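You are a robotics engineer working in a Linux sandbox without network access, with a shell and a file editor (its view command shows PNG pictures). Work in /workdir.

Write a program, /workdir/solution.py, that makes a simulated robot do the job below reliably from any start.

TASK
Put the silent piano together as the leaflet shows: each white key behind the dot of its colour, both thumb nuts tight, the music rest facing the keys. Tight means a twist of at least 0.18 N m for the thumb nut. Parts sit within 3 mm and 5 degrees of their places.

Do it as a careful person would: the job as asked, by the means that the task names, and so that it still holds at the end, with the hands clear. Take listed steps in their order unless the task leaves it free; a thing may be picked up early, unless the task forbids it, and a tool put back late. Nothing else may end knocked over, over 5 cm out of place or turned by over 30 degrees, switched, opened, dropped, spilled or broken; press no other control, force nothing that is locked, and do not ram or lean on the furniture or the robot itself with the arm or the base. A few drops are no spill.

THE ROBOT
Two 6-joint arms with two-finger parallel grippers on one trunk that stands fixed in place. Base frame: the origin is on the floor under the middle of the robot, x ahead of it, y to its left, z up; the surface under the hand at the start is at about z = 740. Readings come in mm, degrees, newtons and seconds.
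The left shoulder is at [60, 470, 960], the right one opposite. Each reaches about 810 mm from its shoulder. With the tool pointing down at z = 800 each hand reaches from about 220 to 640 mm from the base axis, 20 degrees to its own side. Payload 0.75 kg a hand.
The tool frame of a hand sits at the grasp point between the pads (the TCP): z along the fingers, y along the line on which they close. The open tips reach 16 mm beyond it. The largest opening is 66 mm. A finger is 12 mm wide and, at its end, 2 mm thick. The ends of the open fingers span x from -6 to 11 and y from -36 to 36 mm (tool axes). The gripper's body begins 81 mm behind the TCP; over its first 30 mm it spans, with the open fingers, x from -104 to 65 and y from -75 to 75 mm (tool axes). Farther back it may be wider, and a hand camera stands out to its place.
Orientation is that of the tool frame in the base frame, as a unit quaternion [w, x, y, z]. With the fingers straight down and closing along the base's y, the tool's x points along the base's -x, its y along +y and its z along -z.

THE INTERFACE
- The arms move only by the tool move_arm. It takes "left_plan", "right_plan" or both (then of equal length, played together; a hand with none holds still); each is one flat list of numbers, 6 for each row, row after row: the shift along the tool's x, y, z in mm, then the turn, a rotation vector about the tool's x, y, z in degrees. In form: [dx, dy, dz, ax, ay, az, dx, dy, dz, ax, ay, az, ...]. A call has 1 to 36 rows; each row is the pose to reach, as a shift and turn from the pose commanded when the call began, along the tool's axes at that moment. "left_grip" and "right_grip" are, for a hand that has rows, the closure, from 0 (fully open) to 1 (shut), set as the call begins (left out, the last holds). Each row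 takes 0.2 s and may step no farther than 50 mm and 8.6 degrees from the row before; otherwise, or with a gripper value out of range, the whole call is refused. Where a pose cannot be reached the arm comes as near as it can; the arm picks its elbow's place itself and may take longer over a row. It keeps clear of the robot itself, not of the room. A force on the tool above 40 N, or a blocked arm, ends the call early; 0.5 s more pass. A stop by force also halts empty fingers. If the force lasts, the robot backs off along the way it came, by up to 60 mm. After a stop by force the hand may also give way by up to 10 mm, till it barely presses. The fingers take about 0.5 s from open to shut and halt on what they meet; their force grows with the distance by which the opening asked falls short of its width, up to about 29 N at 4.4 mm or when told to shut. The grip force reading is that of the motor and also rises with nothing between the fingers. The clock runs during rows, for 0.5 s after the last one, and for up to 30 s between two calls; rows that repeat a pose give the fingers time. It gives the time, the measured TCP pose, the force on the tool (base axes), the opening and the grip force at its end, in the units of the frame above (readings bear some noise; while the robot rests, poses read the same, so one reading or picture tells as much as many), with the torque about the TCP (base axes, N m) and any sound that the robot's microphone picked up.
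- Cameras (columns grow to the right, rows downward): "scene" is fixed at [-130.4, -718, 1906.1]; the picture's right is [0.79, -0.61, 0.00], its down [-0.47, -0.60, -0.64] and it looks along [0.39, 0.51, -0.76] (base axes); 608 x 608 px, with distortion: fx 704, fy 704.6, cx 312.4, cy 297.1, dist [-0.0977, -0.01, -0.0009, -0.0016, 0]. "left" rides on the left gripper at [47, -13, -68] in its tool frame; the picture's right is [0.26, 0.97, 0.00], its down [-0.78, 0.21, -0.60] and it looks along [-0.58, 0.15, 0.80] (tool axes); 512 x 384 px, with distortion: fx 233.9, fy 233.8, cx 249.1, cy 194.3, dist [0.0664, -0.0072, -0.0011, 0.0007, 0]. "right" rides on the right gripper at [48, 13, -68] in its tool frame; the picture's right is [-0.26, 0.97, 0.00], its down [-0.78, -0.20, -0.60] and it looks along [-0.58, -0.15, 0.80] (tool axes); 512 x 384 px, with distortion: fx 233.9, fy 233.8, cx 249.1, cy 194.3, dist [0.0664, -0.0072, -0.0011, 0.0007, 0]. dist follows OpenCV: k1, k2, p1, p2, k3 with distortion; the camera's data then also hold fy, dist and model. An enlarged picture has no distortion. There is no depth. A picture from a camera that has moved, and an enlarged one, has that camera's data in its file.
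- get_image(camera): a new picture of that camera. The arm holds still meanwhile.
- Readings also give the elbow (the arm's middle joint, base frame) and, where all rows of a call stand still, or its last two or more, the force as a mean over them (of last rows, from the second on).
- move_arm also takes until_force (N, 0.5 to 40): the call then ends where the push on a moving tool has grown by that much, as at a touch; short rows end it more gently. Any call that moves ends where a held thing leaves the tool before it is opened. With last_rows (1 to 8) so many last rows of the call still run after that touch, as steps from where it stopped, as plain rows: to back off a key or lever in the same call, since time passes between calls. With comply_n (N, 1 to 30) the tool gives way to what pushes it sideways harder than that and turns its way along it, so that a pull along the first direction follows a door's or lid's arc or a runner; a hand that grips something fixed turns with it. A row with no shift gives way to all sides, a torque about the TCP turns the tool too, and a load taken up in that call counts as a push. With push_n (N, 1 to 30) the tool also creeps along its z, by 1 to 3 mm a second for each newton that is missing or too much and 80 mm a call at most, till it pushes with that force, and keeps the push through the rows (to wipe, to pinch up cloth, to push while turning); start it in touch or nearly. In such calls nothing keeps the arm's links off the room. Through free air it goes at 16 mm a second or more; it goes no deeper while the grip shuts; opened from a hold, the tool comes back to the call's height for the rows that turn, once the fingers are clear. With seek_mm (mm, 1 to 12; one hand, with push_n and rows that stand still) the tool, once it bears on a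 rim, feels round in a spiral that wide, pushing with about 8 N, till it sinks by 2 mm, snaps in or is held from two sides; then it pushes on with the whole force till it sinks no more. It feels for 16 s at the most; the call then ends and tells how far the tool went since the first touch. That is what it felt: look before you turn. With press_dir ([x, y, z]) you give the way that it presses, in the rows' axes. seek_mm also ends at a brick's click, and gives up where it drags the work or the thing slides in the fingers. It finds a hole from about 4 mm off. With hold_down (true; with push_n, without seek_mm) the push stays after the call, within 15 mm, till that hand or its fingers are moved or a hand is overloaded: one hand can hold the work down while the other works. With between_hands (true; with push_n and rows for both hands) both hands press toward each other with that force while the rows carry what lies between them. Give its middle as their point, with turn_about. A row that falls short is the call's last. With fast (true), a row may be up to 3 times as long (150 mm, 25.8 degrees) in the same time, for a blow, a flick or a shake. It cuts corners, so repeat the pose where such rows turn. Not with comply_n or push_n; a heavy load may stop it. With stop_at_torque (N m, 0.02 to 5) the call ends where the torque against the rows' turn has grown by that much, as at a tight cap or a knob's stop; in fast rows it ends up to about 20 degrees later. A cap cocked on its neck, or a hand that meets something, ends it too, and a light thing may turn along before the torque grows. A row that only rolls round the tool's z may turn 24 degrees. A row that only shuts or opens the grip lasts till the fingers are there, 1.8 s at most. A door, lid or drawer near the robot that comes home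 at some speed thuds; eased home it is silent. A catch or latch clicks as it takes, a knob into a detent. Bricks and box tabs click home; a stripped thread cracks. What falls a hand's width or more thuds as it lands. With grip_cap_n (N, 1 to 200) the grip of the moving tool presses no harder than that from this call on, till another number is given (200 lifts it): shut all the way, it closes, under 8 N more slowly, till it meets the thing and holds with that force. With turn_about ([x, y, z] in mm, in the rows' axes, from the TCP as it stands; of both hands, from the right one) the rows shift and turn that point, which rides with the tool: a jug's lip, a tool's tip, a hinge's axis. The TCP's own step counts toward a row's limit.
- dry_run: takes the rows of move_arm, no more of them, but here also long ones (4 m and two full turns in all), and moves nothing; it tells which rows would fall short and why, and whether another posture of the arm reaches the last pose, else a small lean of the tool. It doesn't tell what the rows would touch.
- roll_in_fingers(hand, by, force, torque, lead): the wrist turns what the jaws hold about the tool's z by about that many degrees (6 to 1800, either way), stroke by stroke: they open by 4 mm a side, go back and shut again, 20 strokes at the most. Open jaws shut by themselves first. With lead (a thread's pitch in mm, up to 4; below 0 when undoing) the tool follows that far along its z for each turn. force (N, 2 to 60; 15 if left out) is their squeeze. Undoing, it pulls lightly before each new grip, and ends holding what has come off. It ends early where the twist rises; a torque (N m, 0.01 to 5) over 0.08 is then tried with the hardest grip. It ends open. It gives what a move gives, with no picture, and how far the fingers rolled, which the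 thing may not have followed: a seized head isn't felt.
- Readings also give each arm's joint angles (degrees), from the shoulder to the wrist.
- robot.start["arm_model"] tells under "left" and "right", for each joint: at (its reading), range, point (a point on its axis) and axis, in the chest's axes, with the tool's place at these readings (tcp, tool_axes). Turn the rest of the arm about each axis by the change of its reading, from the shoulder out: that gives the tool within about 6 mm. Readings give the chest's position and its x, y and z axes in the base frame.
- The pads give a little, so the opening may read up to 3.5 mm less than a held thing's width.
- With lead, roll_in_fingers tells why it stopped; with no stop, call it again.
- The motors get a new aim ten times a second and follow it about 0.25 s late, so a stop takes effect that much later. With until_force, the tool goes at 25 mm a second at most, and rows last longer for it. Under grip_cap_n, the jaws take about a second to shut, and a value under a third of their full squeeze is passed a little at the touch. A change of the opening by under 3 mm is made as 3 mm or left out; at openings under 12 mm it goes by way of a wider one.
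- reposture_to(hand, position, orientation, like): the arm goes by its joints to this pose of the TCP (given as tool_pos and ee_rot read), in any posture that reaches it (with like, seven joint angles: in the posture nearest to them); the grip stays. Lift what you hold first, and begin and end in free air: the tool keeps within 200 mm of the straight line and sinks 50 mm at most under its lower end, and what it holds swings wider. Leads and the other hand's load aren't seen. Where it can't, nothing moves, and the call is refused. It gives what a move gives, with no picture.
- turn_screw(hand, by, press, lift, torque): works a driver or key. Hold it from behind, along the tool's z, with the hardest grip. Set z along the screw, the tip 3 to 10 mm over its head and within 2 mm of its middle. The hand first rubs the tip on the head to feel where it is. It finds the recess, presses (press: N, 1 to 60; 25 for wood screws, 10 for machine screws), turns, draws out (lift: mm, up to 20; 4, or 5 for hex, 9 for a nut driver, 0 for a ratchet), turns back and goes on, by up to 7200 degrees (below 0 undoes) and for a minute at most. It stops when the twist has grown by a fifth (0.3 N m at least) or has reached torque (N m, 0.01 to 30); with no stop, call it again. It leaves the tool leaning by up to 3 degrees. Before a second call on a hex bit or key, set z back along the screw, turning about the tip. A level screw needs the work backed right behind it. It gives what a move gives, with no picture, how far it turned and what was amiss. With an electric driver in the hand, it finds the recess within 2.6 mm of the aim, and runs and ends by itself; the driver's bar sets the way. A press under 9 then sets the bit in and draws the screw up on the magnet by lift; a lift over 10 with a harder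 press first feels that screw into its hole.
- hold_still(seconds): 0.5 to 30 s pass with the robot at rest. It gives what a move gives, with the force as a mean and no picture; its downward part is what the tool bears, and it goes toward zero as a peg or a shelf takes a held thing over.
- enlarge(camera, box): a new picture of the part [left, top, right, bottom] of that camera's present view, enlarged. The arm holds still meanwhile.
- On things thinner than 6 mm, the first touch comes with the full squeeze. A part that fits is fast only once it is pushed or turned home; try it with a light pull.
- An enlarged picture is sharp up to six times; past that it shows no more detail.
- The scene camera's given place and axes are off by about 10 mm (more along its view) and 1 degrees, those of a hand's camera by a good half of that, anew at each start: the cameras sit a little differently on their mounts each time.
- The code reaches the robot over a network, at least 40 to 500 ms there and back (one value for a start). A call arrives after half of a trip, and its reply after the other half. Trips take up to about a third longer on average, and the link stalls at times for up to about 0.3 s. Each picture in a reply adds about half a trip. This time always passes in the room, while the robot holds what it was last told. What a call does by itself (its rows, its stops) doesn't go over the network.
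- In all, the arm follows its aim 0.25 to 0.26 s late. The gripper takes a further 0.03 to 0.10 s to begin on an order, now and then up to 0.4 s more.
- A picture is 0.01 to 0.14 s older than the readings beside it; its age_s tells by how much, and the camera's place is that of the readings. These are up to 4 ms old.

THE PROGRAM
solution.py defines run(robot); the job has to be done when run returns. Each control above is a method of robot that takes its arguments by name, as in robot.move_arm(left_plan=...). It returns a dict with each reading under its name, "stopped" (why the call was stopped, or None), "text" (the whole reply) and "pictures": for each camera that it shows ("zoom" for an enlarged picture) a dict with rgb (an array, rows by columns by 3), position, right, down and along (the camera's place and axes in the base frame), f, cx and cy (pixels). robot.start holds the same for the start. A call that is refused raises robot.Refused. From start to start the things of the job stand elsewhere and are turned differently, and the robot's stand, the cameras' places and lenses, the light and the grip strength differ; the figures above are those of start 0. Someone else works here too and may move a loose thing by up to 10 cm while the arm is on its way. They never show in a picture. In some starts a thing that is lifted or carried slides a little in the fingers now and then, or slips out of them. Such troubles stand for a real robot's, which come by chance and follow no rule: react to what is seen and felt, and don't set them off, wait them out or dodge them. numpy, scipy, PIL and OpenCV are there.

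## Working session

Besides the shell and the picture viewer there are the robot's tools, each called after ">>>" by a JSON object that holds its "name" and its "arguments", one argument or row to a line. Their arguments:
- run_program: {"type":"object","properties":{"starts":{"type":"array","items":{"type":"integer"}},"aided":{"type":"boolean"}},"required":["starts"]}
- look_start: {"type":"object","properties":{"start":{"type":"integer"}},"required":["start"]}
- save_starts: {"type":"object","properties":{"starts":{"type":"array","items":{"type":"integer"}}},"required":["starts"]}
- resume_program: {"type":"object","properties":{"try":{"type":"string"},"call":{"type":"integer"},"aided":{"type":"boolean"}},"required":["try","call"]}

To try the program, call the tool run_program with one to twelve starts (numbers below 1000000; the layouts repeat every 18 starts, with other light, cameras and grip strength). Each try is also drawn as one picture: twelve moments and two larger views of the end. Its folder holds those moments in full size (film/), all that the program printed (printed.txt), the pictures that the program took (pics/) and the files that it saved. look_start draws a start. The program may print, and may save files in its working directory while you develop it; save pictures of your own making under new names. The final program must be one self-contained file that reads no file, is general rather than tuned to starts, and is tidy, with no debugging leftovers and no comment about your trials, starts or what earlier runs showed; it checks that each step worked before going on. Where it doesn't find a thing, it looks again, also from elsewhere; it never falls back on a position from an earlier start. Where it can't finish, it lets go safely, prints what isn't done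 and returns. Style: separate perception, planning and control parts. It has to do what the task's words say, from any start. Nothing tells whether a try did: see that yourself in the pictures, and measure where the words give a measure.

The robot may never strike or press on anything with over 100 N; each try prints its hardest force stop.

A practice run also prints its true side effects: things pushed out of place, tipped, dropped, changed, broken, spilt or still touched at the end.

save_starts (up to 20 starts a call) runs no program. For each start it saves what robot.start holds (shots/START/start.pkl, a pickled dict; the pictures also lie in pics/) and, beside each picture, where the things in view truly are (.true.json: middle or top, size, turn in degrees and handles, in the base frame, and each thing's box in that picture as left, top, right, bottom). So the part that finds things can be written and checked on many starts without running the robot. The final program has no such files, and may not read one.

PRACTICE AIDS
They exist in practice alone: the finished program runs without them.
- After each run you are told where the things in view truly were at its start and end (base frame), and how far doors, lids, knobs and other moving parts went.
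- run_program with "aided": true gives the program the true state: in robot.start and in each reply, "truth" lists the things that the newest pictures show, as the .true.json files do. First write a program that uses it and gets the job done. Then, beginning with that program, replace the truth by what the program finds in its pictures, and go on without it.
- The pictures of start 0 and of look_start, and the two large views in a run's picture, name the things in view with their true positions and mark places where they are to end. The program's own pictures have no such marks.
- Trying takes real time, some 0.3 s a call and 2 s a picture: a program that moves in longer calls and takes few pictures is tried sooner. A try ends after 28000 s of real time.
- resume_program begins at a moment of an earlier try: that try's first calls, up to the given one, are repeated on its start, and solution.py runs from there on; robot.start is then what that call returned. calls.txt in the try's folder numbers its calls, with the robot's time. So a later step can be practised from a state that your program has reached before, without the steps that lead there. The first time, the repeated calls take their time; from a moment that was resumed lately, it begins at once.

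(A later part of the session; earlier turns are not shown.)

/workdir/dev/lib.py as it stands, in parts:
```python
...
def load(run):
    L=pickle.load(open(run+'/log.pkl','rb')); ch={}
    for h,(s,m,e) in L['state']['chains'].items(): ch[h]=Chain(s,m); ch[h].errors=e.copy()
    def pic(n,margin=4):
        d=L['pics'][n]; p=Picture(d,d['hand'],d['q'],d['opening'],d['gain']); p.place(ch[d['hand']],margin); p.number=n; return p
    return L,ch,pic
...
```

```bash
cd /workdir && cat runs/013_start9/notes.txt | cut -c1-260
```

```text
[2 3]   grip 66.0 -> 66.0
[5 6]   grip 66.0 -> 66.0
[6 6] FETCH key rail left 20,0/30 yaw180 cost 1.3 at [338.93 199.63] relay to [ 329. -140.]
[9 15]   confirm key rail pic 2 [-0.17  1.04 -0.64  0.01  0.    0.25] n306 s1.00 d0.26
[10 18]   ease [ 0.72 -1.39  1.36 -0.21 -0.3  -0.14] dq [-0.12 -0.15 -0.06 -0.32  0.02  0.36] [ 1  1 -1 -1 -1  1]
[11 21]   ease [ 0.31 -0.54  0.85 -0.43  0.03 -0.07] dq [ 0.18 -0.01 -0.02 -0.43  0.42  0.56] [ 1  1 -1 -1 -1  1]
[12 22]   grip 0.0 -> 26.9
[13 24] SET DOWN key rail [ 329. -140.]
[16 32]   grip 35.0 -> 35.0
[18 34]   confirm key rail pic 3 [-0.01  0.69 -0.62  0.31 -0.6  -0.35] n303 s0.99 d0.26
[18 34] FETCH key rail right 0,0/22 yaw180 cost 0.2 at [ 329.4 -142.2] 
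[21 45]   confirm key rail pic 4 [21.95 20.45  0.18  0.02  0.15 -0.8 ] - n219 s0.97 d0.19
[21 45] TROUBLE in fetch the key rail has moved
[22 48] FETCH key rail right 20,0/22 yaw180 cost 0.4 at [ 309.04 -120.17] 
[24 50]   confirm key rail pic 5 [-0.48  0.31  0.21 -0.02  0.   -0.05] n248 s1.00 d0.32
[25 54]   ease [-0.35 -1.06  0.59  0.04  0.04 -0.25] dq [-0.07 -0.25  0.37  0.11 -0.11  0.14] [ 1  1  1 -1 -1  1]
[26 55]   grip 0.0 -> 26.9
[28 56]   hold pic 6 [ 0.03  0.11  0.09 -0.03  0.07  0.1 ] n188 s0.98 d0.28
[28 56] INSERT key rail [ 0. 43. 43.] lift 0.0 q [ 23.  55.  53.  22.  65. 102.]
[31 65]   hold pic 7 [ 0.21 -0.03 -0.18 -0.01  0.07 -0.07] n77 s0.93 d0.61
[31 65]   confirm key bed pic 7 [-0.22 -0.18  0.13  0.15 -0.05 -0.03] n195 s0.76 d0.35
[31 65]   offsets [ 0.27  1.51 38.16  0.27  1.64 37.45]
[32 68]   ease [-0.64 -1.15 -4.34  0.05  0.36 -0.13] dq [-0.14  0.29  0.32  0.25 -0.26 -0.18] [ 1  1  1  1 -1 -1]
[33 71]   ease [-0.59  0.33 -1.67  0.07  0.11  0.11] dq [ 0.01  0.13  0.09  0.15 -0.09 -0.19] [ 1  1  1  1 -1 -1]
[34 71]   hold pic 8 [ 0.08  0.02 -0.25 -0.04 -0.11 -0.04] n83 s0.93 d0.64
[34 71]   confirm key bed pic 8 [ 0.2   0.15  0.1   0.    0.01 -0.02] n166 s0.70 d0.33
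[34 71]   offsets [-0.5  -0.89 23.95 -0.5  -0.53 24.08]
[36 74]   hold pic 9 [ 0.06 -0.01 -0.2  -0.01  0.54 -0.12] n72 s0.71 d0.79 n70 s0.71 d0.81 n71 s0.71 d0.82 n72 s0.71 d0.79 n72 s0.71 d0.79 n71 s0.71 d0.81
[37 77]   grip 35.0 -> 35.0
[39 79]   above_seat pic 10 2.4090195515374493 [-0.02  0.21 -2.41 -0.02  0.27 -1.25] n94 s0.97 d0.29 n94 s0.97 d0.29
[39 79] FETCH thumb nut right 2,3/0 yaw60 cost 0.0 at [ 328.89 -327.22] 
[41 83]   confirm thumb nut pic 11 [-0.2  -1.25  0.16 -0.    0.    0.  ] n53 s1.00 d0.36
[42 87]   ease [-0.24  0.14  0.15 -0.18 -0.3   0.16] dq [ 0.24 -0.11  0.17 -0.63 -0.24  0.64] [ 1  1  1  1 -1 -1]
[43 88]   grip 0.0 -> 24.4
[45 90]   hold pic 12 [ 0.   -0.12  0.55 -0.31  0.18  0.  ] n36 s1.00 d1.27
[45 90] INSERT thumb nut [109.  43.  57.] lift 0.0 q [  23.   52.   54.   -1.   73. -145.]
[48 101]   hold pic 13 [ 0.5   0.7  -0.53  0.37 -0.19  0.01] n39 s0.81 d1.20
[48 101]   confirm key bed pic 13 [-0.34 -0.65  0.23  0.04 -0.03 -0.04] n238 s0.94 d0.23
[48 101]   offsets [ 2.4   1.71 24.39]
[49 104]   ease [ 1.43 -0.62 -0.14  0.12  0.04  0.03] dq [-0.16  0.29 -0.54  0.13  0.23 -0.22] [ 1  1  1  1 -1  1]
[50 107]   ease [ 0.52 -0.89  0.26 -0.01  0.09 -0.1 ] dq [-0.11  0.1  -0.24  0.03  0.23 -0.02] [ 1  1  1  1 -1  1]
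[51 109]   ease [-0.12 -0.28  0.79 -0.18 -0.26  0.26] dq [ 0.08 -0.28  0.38 -0.28 -0.28 -0.12] [ 1  1  1  1 -1  1]
[52 109]   hold pic 14 [ 0.01  0.03 -0.05  0.36 -0.2  -0.  ] n41 s0.85 d1.20
[52 109]   confirm key bed pic 14 [-0.03  0.   -0.03 -0.11 -0.02  0.06] n195 s0.92 d0.23
[52 109]   offsets [ 0.38 -0.35 12.82]
[52 109] before xyz [ 0.45 -0.24 12.82] yaw 15.2 lean 0.8 open 24.4 mom [-0.2   0.13  0.05] F None
[53 109]    zoom pic 15
[54 112] down xyz [ 0.66 -0.58  6.66] yaw 14.6 lean 0.5 open 24.8 mom [-0.15  0.23  0.  ] F [-4.4, -2.7, 7.8]
[55 112]    zoom pic 16
[55 112] range -315.0 25.0
[57 120] first stroke xyz [ 0.04 -1.39  6.52] yaw -165.2 lean 0.2 open 24.6 mom [-0.01  0.27  0.02] F [0.0, 0.0, -4.6]
[58 120]    zoom pic 17
[59 122]   grip 33.5 -> 33.8
[62 128]    zoom pic 18
[63 130]   grip 0.0 -> 24.4
[65 137] stroke 0 360.0 h 6.0 xyz [0.64 1.48 5.49] yaw 14.8 lean 0.2 open 24.4 mom [-0.13  0.15 -0.05] F [1.5, -0.1, 1.4] -> xyz [-0.95 -2.33  5.39] yaw -164.9 lean 0.3 open 24.4 mom [-0.02  0.29  0.03] F [13.1, 6.1, -2.8]
[66 138]   grip 33.5 -> 33.1
[69 146]   grip 0.0 -> 24.4
[71 152] stroke 1 540.0 h 5.5 xyz [0.06 0.61 5.9 ] yaw 14.6 lean 0.2 open 24.4 mom [ 0.18 -0.25 -0.06] F [-17.6, -7.4, 0.9] -> xyz [-0.24 -0.94  5.72] yaw -165.0 lean 0.1 open 24.2 mom [ 0.02 -0.11  0.02] F [-1.6, -0.6, -8.6]
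[72 154]   grip 33.5 -> 34.3
[75 162]   grip 0.0 -> 24.2
[77 168] stroke 2 720.0 h 5.0 xyz [ 0.3  -0.05  5.95] yaw 14.7 lean 0.3 open 24.2 mom [-0.13  0.3  -0.01] F [-2.7, -1.0, 3.2] -> xyz [-0.29 -0.04  5.68] yaw -165.2 lean 0.4 open 24.2 mom [ 0.27 -0.18 -0.02] F [7.7, 2.8, -5.0]
[78 170]   grip 33.5 -> 34.0
[81 176]    zoom pic 19
[82 178]   grip 0.0 -> 24.2
[84 185] stroke 3 900.0 h 4.5 xyz [0.36 0.92 4.9 ] yaw 14.6 lean 0.3 open 24.2 mom [ 0.16 -0.2  -0.02] F [-11.8, -4.9, 1.5] -> xyz [-0.41 -1.12  4.58] yaw -165.1 lean 0.2 open 24.2 mom [0.07 0.27 0.02] F [10.0, 3.7, -6.3]
[85 186]   grip 33.5 -> 34.0
[88 194]   grip 0.0 -> 24.2
[90 201] stroke 4 1080.0 h 4.0 xyz [0.48 1.65 3.77] yaw 14.6 lean 0.3 open 24.2 mom [ 0.13 -0.17  0.01] F [-11.1, -4.7, 1.1] -> xyz [-0.46 -1.94  3.7 ] yaw -165.0 lean 0.2 open 24.2 mom [ 0.26 -0.2   0.04] F [-6.5, -2.4, -7.3]
[91 202]   grip 33.5 -> 34.0
[94 210]   grip 0.0 -> 24.2
[96 216] stroke 5 1260.0 h 3.5 xyz [0.29 1.46 3.79] yaw 14.9 lean 0.2 open 24.2 mom [-0.22  0.37 -0.03] F [9.7, 3.7, 6.4] -> xyz [-0.45 -0.81  3.9 ] yaw -165.3 lean 0.2 open 24.2 mom [0.12 0.16 0.01] F [-1.6, -1.6, -6.5]
[97 218]   grip 33.5 -> 34.3
[100 224]    zoom pic 20
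[101 226]   grip 0.0 -> 24.2
[103 233] stroke 6 1440.0 h 3.0 xyz [-0.2   1.26  2.55] yaw 14.6 lean 0.4 open 24.2 mom [ 0.14 -0.24 -0.03] F [-10.7, -5.0, 0.2] -> xyz [-0.16 -1.38  2.48] yaw -165.0 lean 0.3 open 24.2 mom [ 0.22 -0.27  0.04] F [-7.9, -3.4, -8.2]
[104 234]   grip 33.5 -> 34.3
[107 242]   grip 0.0 -> 24.2
[109 249] stroke 7 1620.0 h 2.5 xyz [0.35 1.39 2.33] yaw 14.8 lean 0.2 open 24.2 mom [ 0.03 -0.13 -0.03] F [-9.9, -4.5, 1.0] -> xyz [-0.47 -1.13  2.07] yaw -164.9 lean 0.2 open 24.2 mom [ 0.17 -0.14  0.01] F [-6.7, -2.4, -8.6]
[110 250]   grip 33.5 -> 34.3
[113 258]   grip 0.0 -> 24.2
[115 265] stroke 8 1800.0 h 2.0 xyz [0.04 2.28 2.43] yaw 14.7 lean 0.4 open 24.2 mom [-0.18  0.32 -0.05] F [2.5, 1.4, 3.1] -> xyz [-0.84 -0.59  2.3 ] yaw -165.1 lean 0.2 open 24.2 mom [0.07 0.16 0.02] F [9.0, 4.3, -6.2]
[116 266]   grip 33.5 -> 34.3
[119 273]    zoom pic 21
[120 274]   grip 0.0 -> 24.2
[122 281] stroke 9 1980.0 h 1.5 xyz [-0.15  1.58  2.44] yaw 14.7 lean 0.3 open 24.2 mom [ 0.14 -0.14 -0.03] F [-10.3, -4.7, 1.1] -> xyz [-0.58  0.27  2.27] yaw -165.3 lean 0.1 open 24.2 mom [ 0.27 -0.09  0.02] F [6.6, 2.1, -6.6]
[123 282]   grip 33.5 -> 34.3
[126 290]   grip 0.0 -> 24.2
[128 297] stroke 10 2160.0 h 1.0 xyz [-0.04  2.06  2.11] yaw 14.7 lean 0.2 open 24.2 mom [-0.17  0.3  -0.06] F [4.1, 2.0, 3.4] -> xyz [-0.6  -0.09  2.09] yaw -165.0 lean 0.1 open 24.2 mom [0.14 0.19 0.03] F [3.8, 2.7, -4.8]
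[129 298]   grip 33.5 -> 34.3
[132 306]   grip 0.0 -> 24.2
[133 308] move_arm stopped in row 5 (right hand): the torque grew by the amount asked; the commanded pose is now the measured one ['stopped in row 5 (right hand): the torque grew by the amount asked; the commanded pose is now the measured one']
[133 308] stroke 11 2160.0 h 0.5 xyz [-0.27  1.4   1.94] yaw 14.6 lean 0.4 open 24.2 mom [-0.06  0.21 -0.04] F [-3.8, -0.9, 2.7] -> xyz [0.8  2.6  1.71] yaw -7.9 lean 0.5 open 24.4 mom [-0.15  0.25 -0.12] F [11.9, 4.8, 0.9]
[135 310]   grip 33.5 -> 33.4
[137 312]    zoom pic 22
[138 314]   grip 0.0 -> 24.8
[139 316] move_arm stopped in row 6 (right hand): the torque grew by the amount asked; the commanded pose is now the measured one ['stopped in row 6 (right hand): the torque grew by the amount asked; the commanded pose is now the measured one']
[139 316] stroke 12 2160.0 h 0.5 xyz [0.48 0.71 0.13] yaw 15.1 lean 0.2 open 24.8 mom [ 0.38 -0.3   0.  ] F [-18.0, -7.5, 0.2] -> xyz [2.16 2.01 0.3 ] yaw -9.3 lean 0.6 open 24.4 mom [-0.01 -0.05 -0.17] F [-1.6, -1.2, -1.8]
[141 319]   grip 33.5 -> 34.3
[143 322]   grip 0.0 -> 24.8
[144 324] move_arm stopped in row 6 (right hand): the torque grew by the amount asked; the commanded pose is now the measured one ['stopped in row 6 (right hand): the torque grew by the amount asked; the commanded pose is now the measured one']
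[144 324] stroke 13 2160.0 h 0.5 xyz [-0.29  1.63  4.08] yaw 14.7 lean 0.3 open 24.8 mom [-0.13  0.3  -0.04] F [9.0, 3.5, 0.4] -> xyz [2.26 1.74 4.39] yaw -10.0 lean 0.5 open 24.4 mom [ 0.16 -0.24 -0.14] F [-14.4, -5.6, 0.8]
[145 324]    zoom pic 23
[147 328]   grip 35.5 -> 35.2
[150 330]    zoom pic 25
[150 330]   above_seat pic 24 0.23392708737310386 [ 0.39 -0.44 -0.23] n59 s0.92 d0.28 n59 s0.92 d0.28
[150 330] nut height 0.23392708737310386
[150 330] FETCH thumb nut right 2,3/-32 yaw60 cost 7.5 at [ 348.47 -379.3 ] 
[153 342]   confirm thumb nut pic 26 [-0.18 -1.24  0.34 -0.01  0.    0.  ] n68 s1.00 d0.54
[154 345]   ease [-0.09 -0.67  1.95 -0.39 -0.08 -0.12] dq [ 0.06 -0.2   0.   -0.2   0.46  0.29] [ 1  1 -1 -1 -1  1]
[155 348]   ease [-0.32 -0.42  1.18 -0.07  0.03 -0.1 ] dq [-0.03 -0.18  0.06  0.03  0.2   0.  ] [ 1  1 -1 -1 -1  1]
[156 349]   grip 0.0 -> 24.2
[158 351]   hold pic 27 [-0.11 -0.19  0.34 -0.15  0.08 -0.  ] n49 s1.00 d1.85
[158 351] INSERT thumb nut [-109.   43.   57.] lift 0.0 q [ 36.  55.  54.  20.  44. -38.]
[161 360]   hold pic 28 [ 0.07  0.06  0.02 -0.01 -0.04  0.  ] n49 s1.00 d1.86
[161 360]   confirm key bed pic 28 [ 0.14 -1.04  0.05 -0.07  0.26 -0.11] n128 s0.83 d0.40
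[161 360]   offsets [-1.2  -1.69 26.15]
[162 363]   ease [ 0.74  2.58 -1.94  0.05 -0.41 -0.14] dq [ 0.25  0.45 -0.41 -0.35 -0.53  0.38] [ 1  1  1  1 -1 -1]
[163 366]   ease [ 1.15  0.85 -0.59  0.21 -0.45  0.12] dq [ 0.01  0.14 -0.01  0.16 -0.54 -0.41] [ 1  1  1  1 -1 -1]
[164 368]   ease [ 0.79  0.36 -0.91  0.08  0.15  0.15] dq [-0.09  0.39 -0.59  0.23  0.35 -0.23] [ 1  1  1  1 -1 -1]
[165 371]   ease [ 0.65  0.53 -1.65  0.02 -0.03  0.22] dq [-0.03  0.38 -0.41  0.15  0.07 -0.32] [ 1  1  1  1 -1 -1]
[166 371]   hold pic 29 [ 0.01  0.03  0.01  0.   -0.03 -0.  ] n43 s1.00 d1.87
[166 371]   confirm key bed pic 29 [ 0.14  0.57  0.53 -0.09  0.08  0.27] n118 s0.83 d0.34
[166 371]   offsets [-0.5  -0.54  9.74]
[166 371] before xyz [-0.54  0.5   9.74] yaw -90.1 lean 0.1 open 24.2 mom [-0.17  0.12  0.05] F None
[167 371]    zoom pic 30
[168 374] down xyz [-0.19 -0.1   5.83] yaw -90.1 lean 0.2 open 24.2 mom [-0.24  0.24  0.19] F [3.3, 0.3, 10.1]
[169 374]    zoom pic 31
[169 374] range -70.0 25.0
[170 377] first stroke xyz [-0.85  0.29  5.51] yaw -160.0 lean 0.2 open 24.2 mom [0.26 0.07 0.04] F [-19.0, -19.7, 3.2]
[171 377]    zoom pic 32
[172 379]   grip 33.5 -> 34.0
[174 382]    zoom pic 33
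[175 384]   grip 0.0 -> 24.2
[176 388] stroke 0 160.0 h 6.1 xyz [-2.2   1.74  9.49] yaw -70.0 lean 0.7 open 24.2 mom [-0.06  0.03  0.01] F [-11.1, -8.3, 2.4] -> xyz [-0.43  1.94  9.05] yaw -160.5 lean 0.5 open 24.2 mom [0.38 0.01 0.07] F [-17.5, -18.9, 1.3]
[177 390]   grip 33.5 -> 34.3
[179 394]   grip 0.0 -> 23.9
[180 398] stroke 1 250.0 h 5.9 xyz [-1.4   1.33 10.53] yaw -70.3 lean 0.6 open 23.9 mom [ 0.03 -0.03 -0.02] F [-13.3, -7.9, 1.8] -> xyz [-0.92  1.88 10.19] yaw -160.1 lean 0.6 open 23.9 mom [ 0.31 -0.02  0.13] F [-14.8, -18.4, 0.3]
[181 400]   grip 33.5 -> 34.0
[183 405]   grip 0.0 -> 23.9
[184 408] stroke 2 340.0 h 5.6 xyz [-1.83  1.68 11.36] yaw -70.2 lean 0.7 open 23.9 mom [-0.23  0.17  0.1 ] F [8.2, 4.3, 2.9] -> xyz [-0.87  2.52 11.43] yaw -160.1 lean 0.7 open 23.9 mom [ 0.22 -0.01  0.07] F [-14.4, -16.8, 2.2]
[185 410]   grip 33.5 -> 34.0
[187 413]    zoom pic 34
[188 415]   grip 0.0 -> 23.9
[189 419] stroke 3 430.0 h 5.4 xyz [ 0.08  1.57 10.01] yaw -70.2 lean 0.7 open 23.9 mom [ 0.05 -0.12 -0.05] F [-13.2, -7.9, 1.8] -> xyz [-0.99  0.76  9.48] yaw -160.3 lean 0.5 open 23.9 mom [0.34 0.   0.06] F [-16.4, -17.9, 2.1]
[190 420]   grip 33.5 -> 34.0
[192 425]   grip 0.0 -> 23.9
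[193 428] stroke 4 520.0 h 5.1 xyz [-1.82  2.07 10.08] yaw -70.1 lean 0.7 open 23.9 mom [-0.28  0.18  0.16] F [8.4, 4.7, 3.5] -> xyz [-0.68  1.96  9.57] yaw -159.7 lean 0.6 open 23.9 mom [ 0.23 -0.07  0.09] F [-14.6, -17.2, 2.2]
[194 430]   grip 33.5 -> 34.0
[196 435]   grip 0.0 -> 23.9
[197 438] stroke 5 610.0 h 4.9 xyz [-1.06  1.73 10.48] yaw -70.2 lean 0.7 open 23.9 mom [-0.06  0.02  0.01] F [-12.2, -8.4, 1.2] -> xyz [-0.71  2.04 10.16] yaw -160.2 lean 0.9 open 23.9 mom [ 0.3  -0.01  0.13] F [-12.0, -16.2, 0.0]
[198 440]   grip 33.5 -> 34.0
[200 444]    zoom pic 35
[201 446]   grip 0.0 -> 23.9
[202 449] stroke 6 700.0 h 4.6 xyz [-0.96  1.66  8.51] yaw -70.1 lean 0.7 open 23.9 mom [-0.23  0.17  0.15] F [8.5, 4.8, 1.8] -> xyz [-0.84  1.75  8.3 ] yaw -160.2 lean 0.4 open 23.9 mom [ 0.35 -0.01  0.1 ] F [-15.7, -18.6, 1.7]
[203 451]   grip 33.5 -> 34.0
[205 455]   grip 0.0 -> 23.9
[206 459] stroke 7 790.0 h 4.4 xyz [0.03 1.68 8.8 ] yaw -70.3 lean 0.6 open 23.9 mom [-0.01 -0.1  -0.02] F [-12.2, -7.9, 1.6] -> xyz [-0.91  1.19  8.44] yaw -159.6 lean 0.6 open 23.9 mom [0.22 0.04 0.1 ] F [-13.1, -16.0, 0.1]
[207 461]   grip 33.5 -> 34.0
[209 466]   grip 0.0 -> 23.9
[210 470] stroke 8 880.0 h 4.1 xyz [-1.52  1.58 10.  ] yaw -70.2 lean 0.8 open 23.9 mom [ 0.02 -0.16 -0.11] F [-15.8, -9.9, 2.5] -> xyz [-0.92  2.14  9.63] yaw -160.3 lean 0.8 open 23.9 mom [ 0.31 -0.04  0.13] F [-13.2, -15.6, 1.6]
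[211 471]   grip 33.5 -> 34.0
[213 475]    zoom pic 36
[214 477]   grip 0.0 -> 23.9
[215 480] stroke 9 970.0 h 3.9 xyz [-1.13  1.58  8.69] yaw -70.3 lean 0.7 open 23.9 mom [-0.05 -0.11 -0.07] F [-15.2, -9.5, 2.5] -> xyz [-0.91  0.31  8.49] yaw -160.1 lean 0.8 open 23.9 mom [0.35 0.01 0.09] F [-14.2, -17.0, 0.3]
[216 482]   grip 33.5 -> 34.0
[218 487]   grip 0.0 -> 23.9
[219 490] stroke 10 1060.0 h 3.6 xyz [-0.85  1.2   9.09] yaw -70.2 lean 0.7 open 23.9 mom [0.01 0.04 0.  ] F [-12.0, -7.4, 1.2] -> xyz [-0.79  1.52  8.93] yaw -160.0 lean 0.7 open 23.9 mom [0.22 0.06 0.09] F [-14.4, -17.3, 2.6]
[220 492]   grip 33.5 -> 34.0
[222 497]   grip 0.0 -> 23.9
[223 500] stroke 11 1150.0 h 3.4 xyz [-2.04  1.37  9.4 ] yaw -70.2 lean 0.6 open 23.9 mom [-0.02 -0.01 -0.02] F [-13.1, -8.0, 2.5] -> xyz [-0.63  2.26  9.15] yaw -159.9 lean 0.6 open 23.9 mom [0.22 0.01 0.11] F [-15.4, -18.0, 2.4]
[224 502]   grip 33.5 -> 34.0
[226 506]    zoom pic 37
[227 507]   grip 0.0 -> 23.9
[228 511] stroke 12 1240.0 h 3.1 xyz [-1.65  1.87  8.59] yaw -70.3 lean 0.7 open 23.9 mom [-0.23  0.21  0.14] F [7.6, 5.4, 3.6] -> xyz [-0.72  2.26  8.45] yaw -159.9 lean 0.9 open 23.9 mom [0.2  0.01 0.08] F [-12.2, -16.4, 0.4]
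[229 512]   grip 33.5 -> 34.0
[231 517]   grip 0.0 -> 23.9
[232 521] move_arm stopped in row 10 (right hand): the held thing left the tool; the commanded pose is now the measured one ['stopped in row 10 (right hand): the held thing left the tool; the commanded pose is now the measured one']
[232 521] stroke 13 1240.0 h 2.9 xyz [-1.43  2.28  8.46] yaw -70.1 lean 0.7 open 23.9 mom [-0.07  0.04  0.03] F [-12.4, -7.6, 1.4] -> xyz [ 2.11  5.01 12.7 ] yaw -137.5 lean 1.1 open 0.0 mom [ 0.14 -0.19  0.08] F [-6.3, -6.8, -0.3]
[234 523]   grip 33.5 -> 34.0
[236 527]   grip 0.0 -> 23.9
[237 530] stroke 14 1330.0 h 2.6 xyz [-0.54  2.04  7.93] yaw -70.1 lean 0.6 open 23.9 mom [-0.09  0.03  0.05] F [-11.1, -7.7, 2.2] -> xyz [-1.3   1.48  7.19] yaw -159.9 lean 1.0 open 23.9 mom [ 0.31 -0.01  0.11] F [-12.7, -15.6, -0.4]
[238 532]   grip 33.5 -> 34.0
[240 535]    zoom pic 38
[241 537]   grip 0.0 -> 23.9
[242 541] stroke 15 1420.0 h 2.4 xyz [-0.58  1.91  7.16] yaw -70.3 lean 0.6 open 23.9 mom [ 0.01 -0.05 -0.06] F [-11.4, -7.5, 0.5] -> xyz [-1.52  1.02  6.87] yaw -159.8 lean 0.8 open 23.9 mom [ 0.34 -0.02  0.1 ] F [-13.1, -16.5, 1.4]
[243 542]   grip 33.5 -> 34.0
[245 547]   grip 0.0 -> 23.9
[246 550] stroke 16 1510.0 h 2.1 xyz [-1.31  2.92  7.38] yaw -70.3 lean 0.7 open 23.9 mom [-0.11  0.14  0.1 ] F [-10.2, -7.1, 3.6] -> xyz [-1.38  2.49  6.78] yaw -159.8 lean 0.5 open 23.9 mom [ 0.2  -0.03  0.08] F [-13.7, -15.0, 2.2]
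[247 552]   grip 33.5 -> 34.0
[249 557]   grip 0.0 -> 23.9
[250 560] stroke 17 1600.0 h 1.9 xyz [0.39 1.67 6.62] yaw -70.1 lean 0.7 open 23.9 mom [ 0.03 -0.26 -0.08] F [-19.4, -10.7, 1.1] -> xyz [-2.03  0.19  5.44] yaw -160.1 lean 0.6 open 23.9 mom [0.35 0.01 0.06] F [-14.5, -16.8, 0.8]
[251 562]   grip 33.5 -> 34.0
[253 566]    zoom pic 39
[254 568]   grip 0.0 -> 23.9
[255 571] stroke 18 1690.0 h 1.6 xyz [-1.75  1.87  7.93] yaw -70.4 lean 0.8 open 23.9 mom [-0.08  0.    0.05] F [-11.2, -7.6, 2.8] -> xyz [-1.47  1.65  6.63] yaw -160.1 lean 0.6 open 23.9 mom [0.21 0.02 0.06] F [-15.7, -17.7, 1.6]
[256 572]   grip 33.5 -> 34.0
[258 577]   grip 0.0 -> 23.9
[259 580] stroke 19 1780.0 h 1.4 xyz [-1.66  2.31  6.97] yaw -70.1 lean 0.8 open 23.9 mom [-0.16  0.08  0.14] F [3.8, 2.6, 2.6] -> xyz [-1.43  2.53  6.55] yaw -160.1 lean 0.6 open 23.9 mom [ 0.3  -0.02  0.08] F [-13.1, -16.6, 1.9]
[260 582]   grip 33.5 -> 34.0
[262 587]   grip 0.0 -> 23.9
[263 591] stroke 20 1870.0 h 1.1 xyz [0.33 1.89 5.67] yaw -70.3 lean 0.7 open 23.9 mom [-0.02 -0.1  -0.04] F [-11.4, -7.2, 1.5] -> xyz [-1.95  0.21  4.87] yaw -160.1 lean 0.7 open 23.9 mom [0.32 0.04 0.05] F [-14.3, -16.5, 1.0]
[264 592]   grip 33.5 -> 34.0
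[266 596]    zoom pic 40
[267 597]   grip 0.0 -> 23.9
[268 601] stroke 21 1960.0 h 0.9 xyz [-0.73  1.01  5.59] yaw -70.4 lean 0.6 open 23.9 mom [ 0.07 -0.2  -0.11] F [-10.9, -6.8, 2.4] -> xyz [-2.    0.17  5.19] yaw -160.0 lean 0.5 open 23.9 mom [ 0.33 -0.01  0.1 ] F [-15.1, -18.0, 2.2]
[269 603]   grip 33.5 -> 34.0
[271 608]   grip 0.0 -> 23.9
[272 611] stroke 22 2050.0 h 0.6 xyz [-0.67  1.31  5.76] yaw -70.3 lean 0.6 open 23.9 mom [-0.07 -0.1  -0.02] F [-13.7, -8.0, 2.0] -> xyz [-2.16  0.73  5.15] yaw -159.9 lean 0.8 open 23.9 mom [ 0.33 -0.03  0.11] F [-13.7, -16.1, 0.9]
[273 613]   grip 33.5 -> 34.0
[275 618]   grip 0.0 -> 23.9
[276 621] move_arm stopped in row 10 (right hand): the held thing left the tool; the commanded pose is now the measured one ['stopped in row 10 (right hand): the held thing left the tool; the commanded pose is now the measured one']
[276 621] stroke 23 2050.0 h 0.5 xyz [-1.39  2.04  5.81] yaw -70.4 lean 0.7 open 23.9 mom [-0.08  0.08  0.03] F [-10.1, -6.2, 2.1] -> xyz [ 0.35  4.84 10.34] yaw -144.3 lean 1.3 open 0.0 mom [ 0.02 -0.13  0.06] F [-4.9, -4.8, 0.0]
[278 624]   grip 33.5 -> 34.0
[280 627]    zoom pic 41
[281 628]   grip 0.0 -> 0.0
[282 632] stroke 24 2140.0 h 0.5 xyz [-0.83  3.94 10.38] yaw -70.7 lean 1.1 open 0.0 mom [0.05 0.13 0.04] F [-12.9, -8.9, 3.8] -> xyz [ 2.66  7.06 10.29] yaw -160.1 lean 1.2 open 0.0 mom [ 0.17 -0.02  0.04] F [-13.1, -15.6, 3.4]
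[283 634]   grip 33.5 -> 34.0
[285 639]   grip 0.0 -> 0.0
[286 642] stroke 25 2230.0 h 0.5 xyz [2.83 4.8  9.88] yaw -70.7 lean 0.9 open 0.0 mom [-0.03  0.26  0.09] F [-7.8, -6.8, 3.8] -> xyz [13.47  9.55  5.26] yaw -161.1 lean 0.9 open 0.0 mom [ 0.03 -0.08  0.13] F [-18.5, -23.0, 5.0]
[287 642]    zoom pic 42
[288 644]   grip 35.5 -> 35.4
[291 646]    zoom pic 44
[291 646]   above_seat pic 43 None [0. 0. 0.] - -
[291 646] nut height None
[291 646] FETCH music rest right 0,13/42 yaw180 cost 0.7 at [ 351.   -486.45] 
[293 653]   confirm music rest pic 45 [ 0.14  0.81  0.2   0.08  0.01 -0.04] n115 s0.95 d0.31
[294 657]   ease [-2.05  2.21  3.32  0.64  0.18  0.16] dq [-0.02 -0.47  0.29  0.06  0.8   0.1 ] [-1  1  1  1 -1 -1]
[295 659]   ease [-1.41  0.9   1.47  0.29 -0.04  0.13] dq [-0.09 -0.26  0.25  0.07  0.32 -0.19] [-1  1  1  1 -1 -1]
[296 660]   grip 0.0 -> 5.1
[298 662]   hold pic 46 [-0.18  0.33  0.61  0.34 -0.12 -0.04] n40 s0.89 d0.72
[298 662] INSERT music rest [ 0. 43. 57.] lift 0.0 q [19. 52. 52. 43. 70. 92.]
[300 668]   hold pic 47 [ 0.07 -0.18  0.21 -0.13  0.01  0.02] n27 s0.82 d1.24
[300 668]   confirm key bed pic 47 [-7.68  2.36 -0.79  0.13 -0.27 -1.5 ] n309 s0.98 d0.28
[300 668]   offsets [ 5.3  -3.18 29.36  5.27 -0.64 28.44]
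[301 671]   ease [-0.24  0.78 -2.44 -0.08  0.03 -0.42] dq [ 0.13 -0.07  0.58  0.03 -0.71  0.09] [ 1  1  1  1 -1 -1]
[302 671] TROUBLE in measure_hold the music rest doesn't show in the fingers
[303 673]   grip 0.0 -> 5.1
[303 673] INSERT music rest [ 0. 43. 57.] lift 0.0 q [19. 52. 52. 43. 68. 94.]
[305 675]   hold pic 49 [ 0.03 -0.1   0.03 -0.1   0.01  0.  ] - - - - - - n32 s0.91 d0.72
[305 675]   confirm key bed pic 49 [-0.28  0.1  -0.33 -0.04  0.    0.01] n291 s0.98 d0.30
[305 675]   offsets [-0.99 -1.16 25.56 -1.   -1.65 25.53]
[306 678]   ease [ 0.75 -0.88 -0.63  0.18  0.03 -0.03] dq [-0.16  0.15 -0.07  0.22  0.04 -0.2 ] [ 1  1  1  1 -1 -1]
[307 678] TROUBLE in measure_hold the music rest doesn't show in the fingers
[308 680]   grip 0.0 -> 5.1
[308 680] INSERT music rest [ 0. 43. 57.] lift 0.0 q [19. 52. 52. 43. 68. 94.]
[310 681]   hold pic 51 [ 0.02 -0.03  0.01 -0.02  0.05  0.03] - - - - - - n27 s0.87 d1.24
[310 681]   confirm key bed pic 51 [-0.05  0.06 -0.04  0.02  0.03 -0.04] n292 s0.98 d0.29
[310 681]   offsets [-0.59 -0.   26.5  -0.59 -0.19 26.03]
[311 684]   ease [ 0.79  0.43  0.15  0.2  -0.41 -0.36] dq [ 0.03 -0.29  0.62  0.25 -0.82 -0.3 ] [ 1  1  1  1 -1 -1]
[312 687]   ease [-0.87  1.44  1.98 -0.01 -0.05 -0.01] dq [ 0.18 -0.27  0.12 -0.06 -0.06  0.22] [ 1  1  1  1 -1 -1]
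[313 689]   ease [ 0.64 -0.55 -0.54 -0.15 -0.21 -0.02] dq [-0.02  0.01  0.01 -0.18 -0.16 -0.09] [ 1  1  1  1 -1 -1]
[314 692]   ease [-0.74 -0.28 -2.84  0.22  0.3  -0.1 ] dq [-0.08  0.09  0.5   0.42 -0.24 -0.31] [ 1  1  1  1 -1 -1]
[315 692] TROUBLE in measure_hold the music rest doesn't show in the fingers
```

```bash
cd /workdir && cat runs/013_start7/notes.txt | cut -c1-260 | tail -75
```

```text
[106 265] stroke 14 2220.0 h 2.2 xyz [-0.72  0.83  3.52] yaw -179.8 lean 0.2 open 5.2 mom [-0.23 -0.12  0.  ] F [-17.6, 12.3, -0.2] -> xyz [0.12 0.03 3.17] yaw 30.4 lean 0.2 open 5.2 mom [ 0.03 -0.24  0.07] F [-19.3, 10.1, 0.5]
[107 267]   grip 33.5 -> 33.2
[109 272]    zoom pic 21
[110 273]   grip 0.0 -> 5.2
[111 278] stroke 15 2370.0 h 1.7 xyz [-0.51  0.7   3.17] yaw -179.9 lean 0.2 open 5.2 mom [0.12 0.29 0.06] F [4.0, -2.8, 3.4] -> xyz [ 1.48 -0.84  3.2 ] yaw 30.3 lean 0.2 open 5.2 mom [ 0.01 -0.18  0.07] F [-19.2, 9.8, 1.8]
[112 280]   grip 33.5 -> 33.2
[114 286]   grip 0.0 -> 5.2
[115 291] stroke 16 2520.0 h 1.3 xyz [-1.02  0.69  2.74] yaw -179.9 lean 0.2 open 5.2 mom [-0.31 -0.13 -0.02] F [-19.6, 13.4, 0.5] -> xyz [ 2.03 -1.64  2.36] yaw 30.3 lean 0.2 open 5.2 mom [ 0.01 -0.25  0.07] F [-19.7, 9.8, 1.2]
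[116 292]   grip 33.5 -> 33.2
[118 298]   grip 0.0 -> 5.2
[119 303] stroke 17 2670.0 h 0.9 xyz [-0.85  1.32  1.29] yaw -179.5 lean 0.3 open 5.2 mom [0.12 0.31 0.06] F [3.8, -1.9, 4.6] -> xyz [-1.47  1.46  1.45] yaw 30.9 lean 0.2 open 5.2 mom [-0.09 -0.24  0.08] F [-17.4, 10.2, -0.2]
[120 304]   grip 33.5 -> 33.2
[122 309]    zoom pic 22
[123 311]   grip 0.0 -> 5.2
[124 316] stroke 18 2820.0 h 0.5 xyz [-0.28  1.23  1.52] yaw -179.9 lean 0.4 open 5.2 mom [0.01 0.28 0.07] F [4.9, -2.6, 3.9] -> xyz [0.37 0.62 1.56] yaw 30.4 lean 0.2 open 5.2 mom [ 0.02 -0.19  0.08] F [-18.9, 9.9, 0.2]
[125 317]   grip 33.5 -> 33.2
[127 324]   grip 0.0 -> 5.2
[128 328] stroke 19 2970.0 h 0.5 xyz [-0.8   0.52  1.36] yaw -180.0 lean 0.1 open 5.2 mom [-0.06  0.15  0.01] F [-9.8, 7.1, 1.6] -> xyz [0.01 0.33 1.42] yaw 30.5 lean 0.4 open 5.2 mom [-0.02 -0.26  0.07] F [-17.4, 9.4, 0.0]
[129 330]   grip 33.5 -> 33.6
[131 336]   grip 0.0 -> 5.2
[132 340] stroke 20 3120.0 h 0.5 xyz [-0.94  1.06  1.84] yaw -179.9 lean 0.2 open 5.2 mom [-0.15 -0.04 -0.05] F [-12.8, 8.3, 2.2] -> xyz [-0.03  0.37  1.62] yaw 30.7 lean 0.2 open 5.2 mom [-0.02 -0.26  0.05] F [-19.3, 9.6, 0.2]
[133 342]   grip 33.5 -> 33.2
[135 347]    zoom pic 23
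[136 349]   grip 0.0 -> 0.0
[137 354] stroke 21 3270.0 h 0.5 xyz [ 2.51 -2.71  0.73] yaw 180.0 lean 0.3 open 0.0 mom [-0.08  0.03  0.03] F [-17.1, 11.1, 0.3] -> xyz [ 0.07 -0.26  0.96] yaw 30.3 lean 0.2 open 0.0 mom [ 0.01 -0.22  0.04] F [-20.0, 10.1, 1.0]
[138 355]   grip 33.5 -> 32.2
[140 361]   grip 0.0 -> 0.0
[141 366] stroke 22 3420.0 h 0.5 xyz [-0.74  0.61  1.95] yaw -179.7 lean 0.1 open 0.0 mom [-0.02  0.08  0.02] F [-11.7, 8.2, 2.0] -> xyz [-0.65  0.44  1.55] yaw 30.1 lean 0.3 open 0.0 mom [-0.02 -0.23  0.04] F [-20.1, 10.0, 1.3]
[142 367]   grip 33.5 -> 32.9
[144 373]   grip 0.0 -> 0.0
[145 378] stroke 23 3570.0 h 0.5 xyz [-0.13  0.98  1.7 ] yaw -179.8 lean 0.2 open 0.0 mom [0.05 0.2  0.  ] F [-1.1, 1.3, 1.0] -> xyz [-0.64  0.55  1.56] yaw 30.4 lean 0.2 open 0.0 mom [-0.03 -0.21 -0.01] F [-19.4, 10.4, 0.6]
[146 379]   grip 33.5 -> 32.9
[148 384]    zoom pic 24
[149 386]   grip 0.0 -> 0.0
[150 391] stroke 24 3720.0 h 0.5 xyz [-0.55  0.99  1.86] yaw -179.9 lean 0.1 open 0.0 mom [0.09 0.21 0.02] F [-7.4, 5.7, 1.9] -> xyz [-0.01  0.04  1.49] yaw 30.3 lean 0.1 open 0.0 mom [-0.1  -0.1   0.05] F [-18.5, 9.7, 1.1]
[151 392]   grip 33.5 -> 33.2
[153 399]   grip 0.0 -> 0.0
[154 404] stroke 25 3870.0 h 0.5 xyz [0.42 1.53 2.16] yaw -179.7 lean 0.5 open 0.0 mom [ 0.08  0.21 -0.01] F [6.5, -4.1, 2.1] -> xyz [-0.96  0.22  1.31] yaw 30.3 lean 0.2 open 0.0 mom [-0.01 -0.23  0.04] F [-19.9, 9.9, 1.0]
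[155 404]    zoom pic 25
[156 405]   grip 35.5 -> 35.0
[159 407]    zoom pic 27
[159 407]   above_seat pic 26 None [0. 0. 0.] - -
[159 407] nut height None
[159 407] FETCH thumb nut right -2,3/-32 yaw120 cost 7.6 at [ 331.89 -119.21] 
[162 417]   confirm thumb nut pic 28 [-0.75  0.11  0.03 -0.   -0.    0.  ] n66 s0.99 d0.52
[163 421]   ease [ 1.32  1.18  3.08  0.12 -0.61 -0.24] dq [ 0.06 -0.19 -0.25 -0.35  0.32  0.48] [ 1  1 -1 -1 -1  1]
[164 423]   ease [ 1.54  0.94  2.92  0.19 -0.25 -0.04] dq [-0.07 -0.25 -0.19 -0.12  0.18 -0.02] [ 1  1 -1 -1 -1  1]
[165 425]   grip 0.0 -> 24.1
[167 426]   hold pic 29 [ 0.08  0.05 -0.6  -0.47 -0.17  0.  ] n47 s1.00 d1.87
[167 426] INSERT thumb nut [109.  43.  57.] lift 0.0 q [ 34.  57.  49.  20.  50. -39.]
[169 433]   hold pic 30 [-0.03  0.05  0.   -0.08  0.02 -0.  ] n44 s0.94 d1.87
[169 433] TROUBLE in confirm the key bed isn't where it was
[170 435]   grip 0.0 -> 24.1
[171 437] Traceback (most recent call last):
  File "solution.py", line 1852, in run
    try: main(job)
         ~~~~^^^^^
  File "solution.py", line 1924, in main
    try: job.step([p for p in sc.parts if p.kind == kind and p.seat is None])
         ~~~~~~~~^^^^^^^^^^^^^^^^^^^^^^^^^^^^^^^^^^^^^^^^^^^^^^^^^^^^^^^^^^^^
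  File "solution.py", line 1825, in g
    try: r = f(self, *a, **k)
             ~^^^^^^^^^^^^^^^
  File "solution.py", line 1770, in step
    delivery = Planner(scene).delivery(scene.held())
  File "solution.py", line 1411, in delivery
    cost, delivery = self.seating(part, part.holder, part.grasp, hold, margin=0.0)
                     ~~~~~~~~~~~~^^^^^^^^^^^^^^^^^^^^^^^^^^^^^^^^^^^^^^^^^^^^^^^^^
  File "solution.py", line 1303, in seating
    goals = seat.poses(self.scene.bed.pose)
  File "solution.py", line 368, in poses
    return bed @ self.pose @ self.turns
           ~~~~^~~~~~~~~~~
ValueError: matmul: Input operand 0 does not have enough dimensions (has 0, gufunc core with signature (n?,k),(k,m?)->(n?,m?) requires 1)
```

```bash
cd /workdir && cat runs/013_start7/notes.txt | cut -c1-230 | sed -n 22,75p | cut -c1-200
```

```text
[26 51]   ease [ 0.21  0.22 -1.84 -0.03  0.08  0.09] dq [ 0.05  0.17  0.01 -0.08 -0.17 -0.02] [ 1  1  1  1 -1 -1]
[27 52]   grip 0.0 -> 24.8
[29 54]   hold pic 9 [-0.07  0.66  1.09 -0.33 -0.19  0.02] n37 s1.00 d1.32
[29 54] INSERT thumb nut [-109.   43.   57.] lift 2.5 q [-33.  56.  47.   6.  72. -36.]
[31 59]   hold pic 10 [-0.01  0.06 -0.06  0.4   0.2   0.  ] n43 s0.91 d1.27
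[31 59]   confirm key bed pic 10 [-0.28  1.02 -0.39 -0.16  0.01 -0.3 ] n71 s0.68 d0.28
[31 59]   offsets [ 0.17  0.77 27.01]
[32 62]   ease [ 0.54 -0.48  1.01  0.21 -0.32 -0.07] dq [-0.13 -0.   -0.15  0.38  0.01 -0.13] [ 1  1  1  1 -1 -1]
[33 62]   hold pic 11 [ 0.02 -0.01 -0.01 -0.02 -0.05  0.  ] n46 s0.96 d1.23
[33 62]   confirm key bed pic 11 [-0.33  0.47 -0.38  0.   -0.09  0.08] n78 s0.72 d0.23
[33 62]   offsets [-0.65 -0.75 13.56]
[34 66]   ease [-0.4   0.51 -1.31  0.05  0.19 -0.18] dq [ 0.05  0.07  0.09 -0.09 -0.    0.25] [ 1  1  1  1 -1 -1]
[35 66]   hold pic 12 [ 0.07 -0.12 -0.13 -0.07 -0.07 -0.  ] n46 s0.96 d1.24
[35 66]   confirm key bed pic 12 [-0.03 -0.43  0.51  0.01  0.13  0.01] n82 s0.75 d0.24
[35 66]   offsets [0.64 0.15 9.79]
[35 66] before xyz [-0.63  0.19  9.79] yaw 149.8 lean 0.1 open 24.5 mom [-0.01  0.24  0.02] F None
[36 66]    zoom pic 13
[37 69] down xyz [-0.35  3.29  7.81] yaw 150.1 lean 0.7 open 24.5 mom [0.03 0.29 0.05] F [2.3, -2.2, 9.1]
[38 69]    zoom pic 14
[38 69] range -120.0 50.0
[39 74] first stroke xyz [ 3.82 -0.46  7.37] yaw 30.2 lean 0.7 open 24.5 mom [-0.04 -0.24  0.01] F [-18.0, 9.3, 1.8]
[40 74]    zoom pic 15
[41 77]   grip 33.5 -> 33.6
[43 82]    zoom pic 16
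[44 84]   grip 0.0 -> 0.0
[45 88] stroke 0 270.0 h 8.0 xyz [-0.9   1.33  8.68] yaw -179.7 lean 0.1 open 0.0 mom [-0.23 -0.11  0.  ] F [-19.3, 12.9, 0.3] -> xyz [-0.53  0.52  9.02] yaw 30.2 lean 0.1 open 0.0 mom [ 0.01 -0.22  0
[46 90]   grip 33.5 -> 33.9
[48 96]   grip 0.0 -> 0.0
[49 101] stroke 1 420.0 h 7.6 xyz [0.26 1.26 8.36] yaw -179.8 lean 0.5 open 0.0 mom [0.06 0.24 0.03] F [2.0, -0.7, 1.3] -> xyz [-0.52  0.25  8.3 ] yaw 30.4 lean 0.1 open 0.0 mom [ 0.04 -0.21  0.03] F 
[50 102]   grip 33.5 -> 33.9
[52 108]   grip 0.0 -> 0.0
[53 113] stroke 2 570.0 h 7.2 xyz [0.   1.53 7.99] yaw -179.6 lean 0.0 open 0.0 mom [0.06 0.21 0.03] F [2.1, -1.5, 2.6] -> xyz [-0.52  0.57  8.05] yaw 30.3 lean 0.1 open 0.0 mom [-0.09 -0.2   0.03] F 
[54 114]   grip 33.5 -> 33.9
[56 119]    zoom pic 17
[57 121]   grip 0.0 -> 0.0
[58 126] stroke 3 720.0 h 6.7 xyz [0.07 1.17 7.36] yaw -179.9 lean 0.3 open 0.0 mom [-0.02  0.11  0.  ] F [-5.4, 3.8, 2.5] -> xyz [-0.24  0.22  7.7 ] yaw 30.3 lean 0.1 open 0.0 mom [-0.02 -0.19  0.01]
[59 127]   grip 33.5 -> 33.9
[61 134]   grip 0.0 -> 0.0
[62 138] stroke 4 870.0 h 6.3 xyz [-0.05  1.01  7.68] yaw -179.8 lean 0.1 open 0.0 mom [-0.02  0.05  0.01] F [-5.5, 4.4, 0.7] -> xyz [-0.47  0.21  7.36] yaw 30.3 lean 0.2 open 0.0 mom [ 0.01 -0.26  0.
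[63 140]   grip 33.5 -> 33.9
[65 146]   grip 0.0 -> 0.0
[66 151] stroke 5 1020.0 h 5.9 xyz [0.44 0.92 7.63] yaw -179.7 lean 0.3 open 0.0 mom [0.12 0.23 0.04] F [-1.2, 0.3, 1.9] -> xyz [-0.07  0.75  7.32] yaw 30.1 lean 0.2 open 0.0 mom [ 0.02 -0.18 -0.02] F
[67 152]   grip 33.5 -> 33.9
[69 157]    zoom pic 18
[70 159]   grip 0.0 -> 0.0
[71 164] stroke 6 1170.0 h 5.5 xyz [-0.33  1.16  7.39] yaw -179.7 lean 0.3 open 0.0 mom [-0.04  0.25  0.03] F [-4.8, 4.0, 2.5] -> xyz [-0.1   0.82  7.11] yaw 30.5 lean 0.3 open 0.0 mom [ 0.02 -0.25  0
[72 165]   grip 33.5 -> 33.9
[74 171]   grip 0.0 -> 0.0
[75 176] stroke 7 1320.0 h 5.1 xyz [0.59 0.38 7.41] yaw -180.0 lean 0.2 open 0.0 mom [-0.22 -0.13 -0.05] F [-18.8, 12.3, 1.4] -> xyz [0.01 0.73 7.13] yaw 30.3 lean 0.4 open 0.0 mom [ 0.01 -0.24  0.07]
[76 177]   grip 33.5 -> 33.9
[78 184]   grip 0.0 -> 5.2
[79 189] move_arm stopped in row 19 (left hand): the held thing left the tool; the commanded pose is now the measured one ['stopped in row 19 (left hand): the held thing left the tool; the commanded p
[79 189] stroke 8 1320.0 h 4.7 xyz [-0.26  0.91  5.74] yaw -179.6 lean 0.0 open 5.2 mom [0.07 0.24 0.04] F [3.0, -2.1, 2.4] -> xyz [-1.33  1.17  6.88] yaw 30.4 lean 0.1 open 0.0 mom [-0.17 -0.19  0.04
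[81 192]   grip 33.5 -> 33.9
```

```bash
cd /workdir && cat > tmp/m1.py <<'EOF'
import pickle,sys,cv2,numpy as np
ims=[]
for a in sys.argv[1:]:
    run,ns=a.split(':'); L=pickle.load(open('runs/%s/log.pkl'%run,'rb'))
    for n in ns.split(','):
        im=cv2.resize(np.ascontiguousarray(L['pics'][int(n)]['rgb'][...,::-1]),(480,360),interpolation=cv2.INTER_AREA); cv2.putText(im,'%s:%s'%(run,n),(5,18),0,0.55,(0,255,255),1); ims.append(im)
while len(ims)%3: ims.append(ims[0]*0)
cv2.imwrite('tmp/v.png',np.vstack([np.hstack(ims[i:i+3]) for i in range(0,len(ims),3)])); print('ok')
EOF
python3 tmp/m1.py 013_start7:13,14,15,16 013_start9:15,16,17,23,30,32,38,42
```

```text
ok
```

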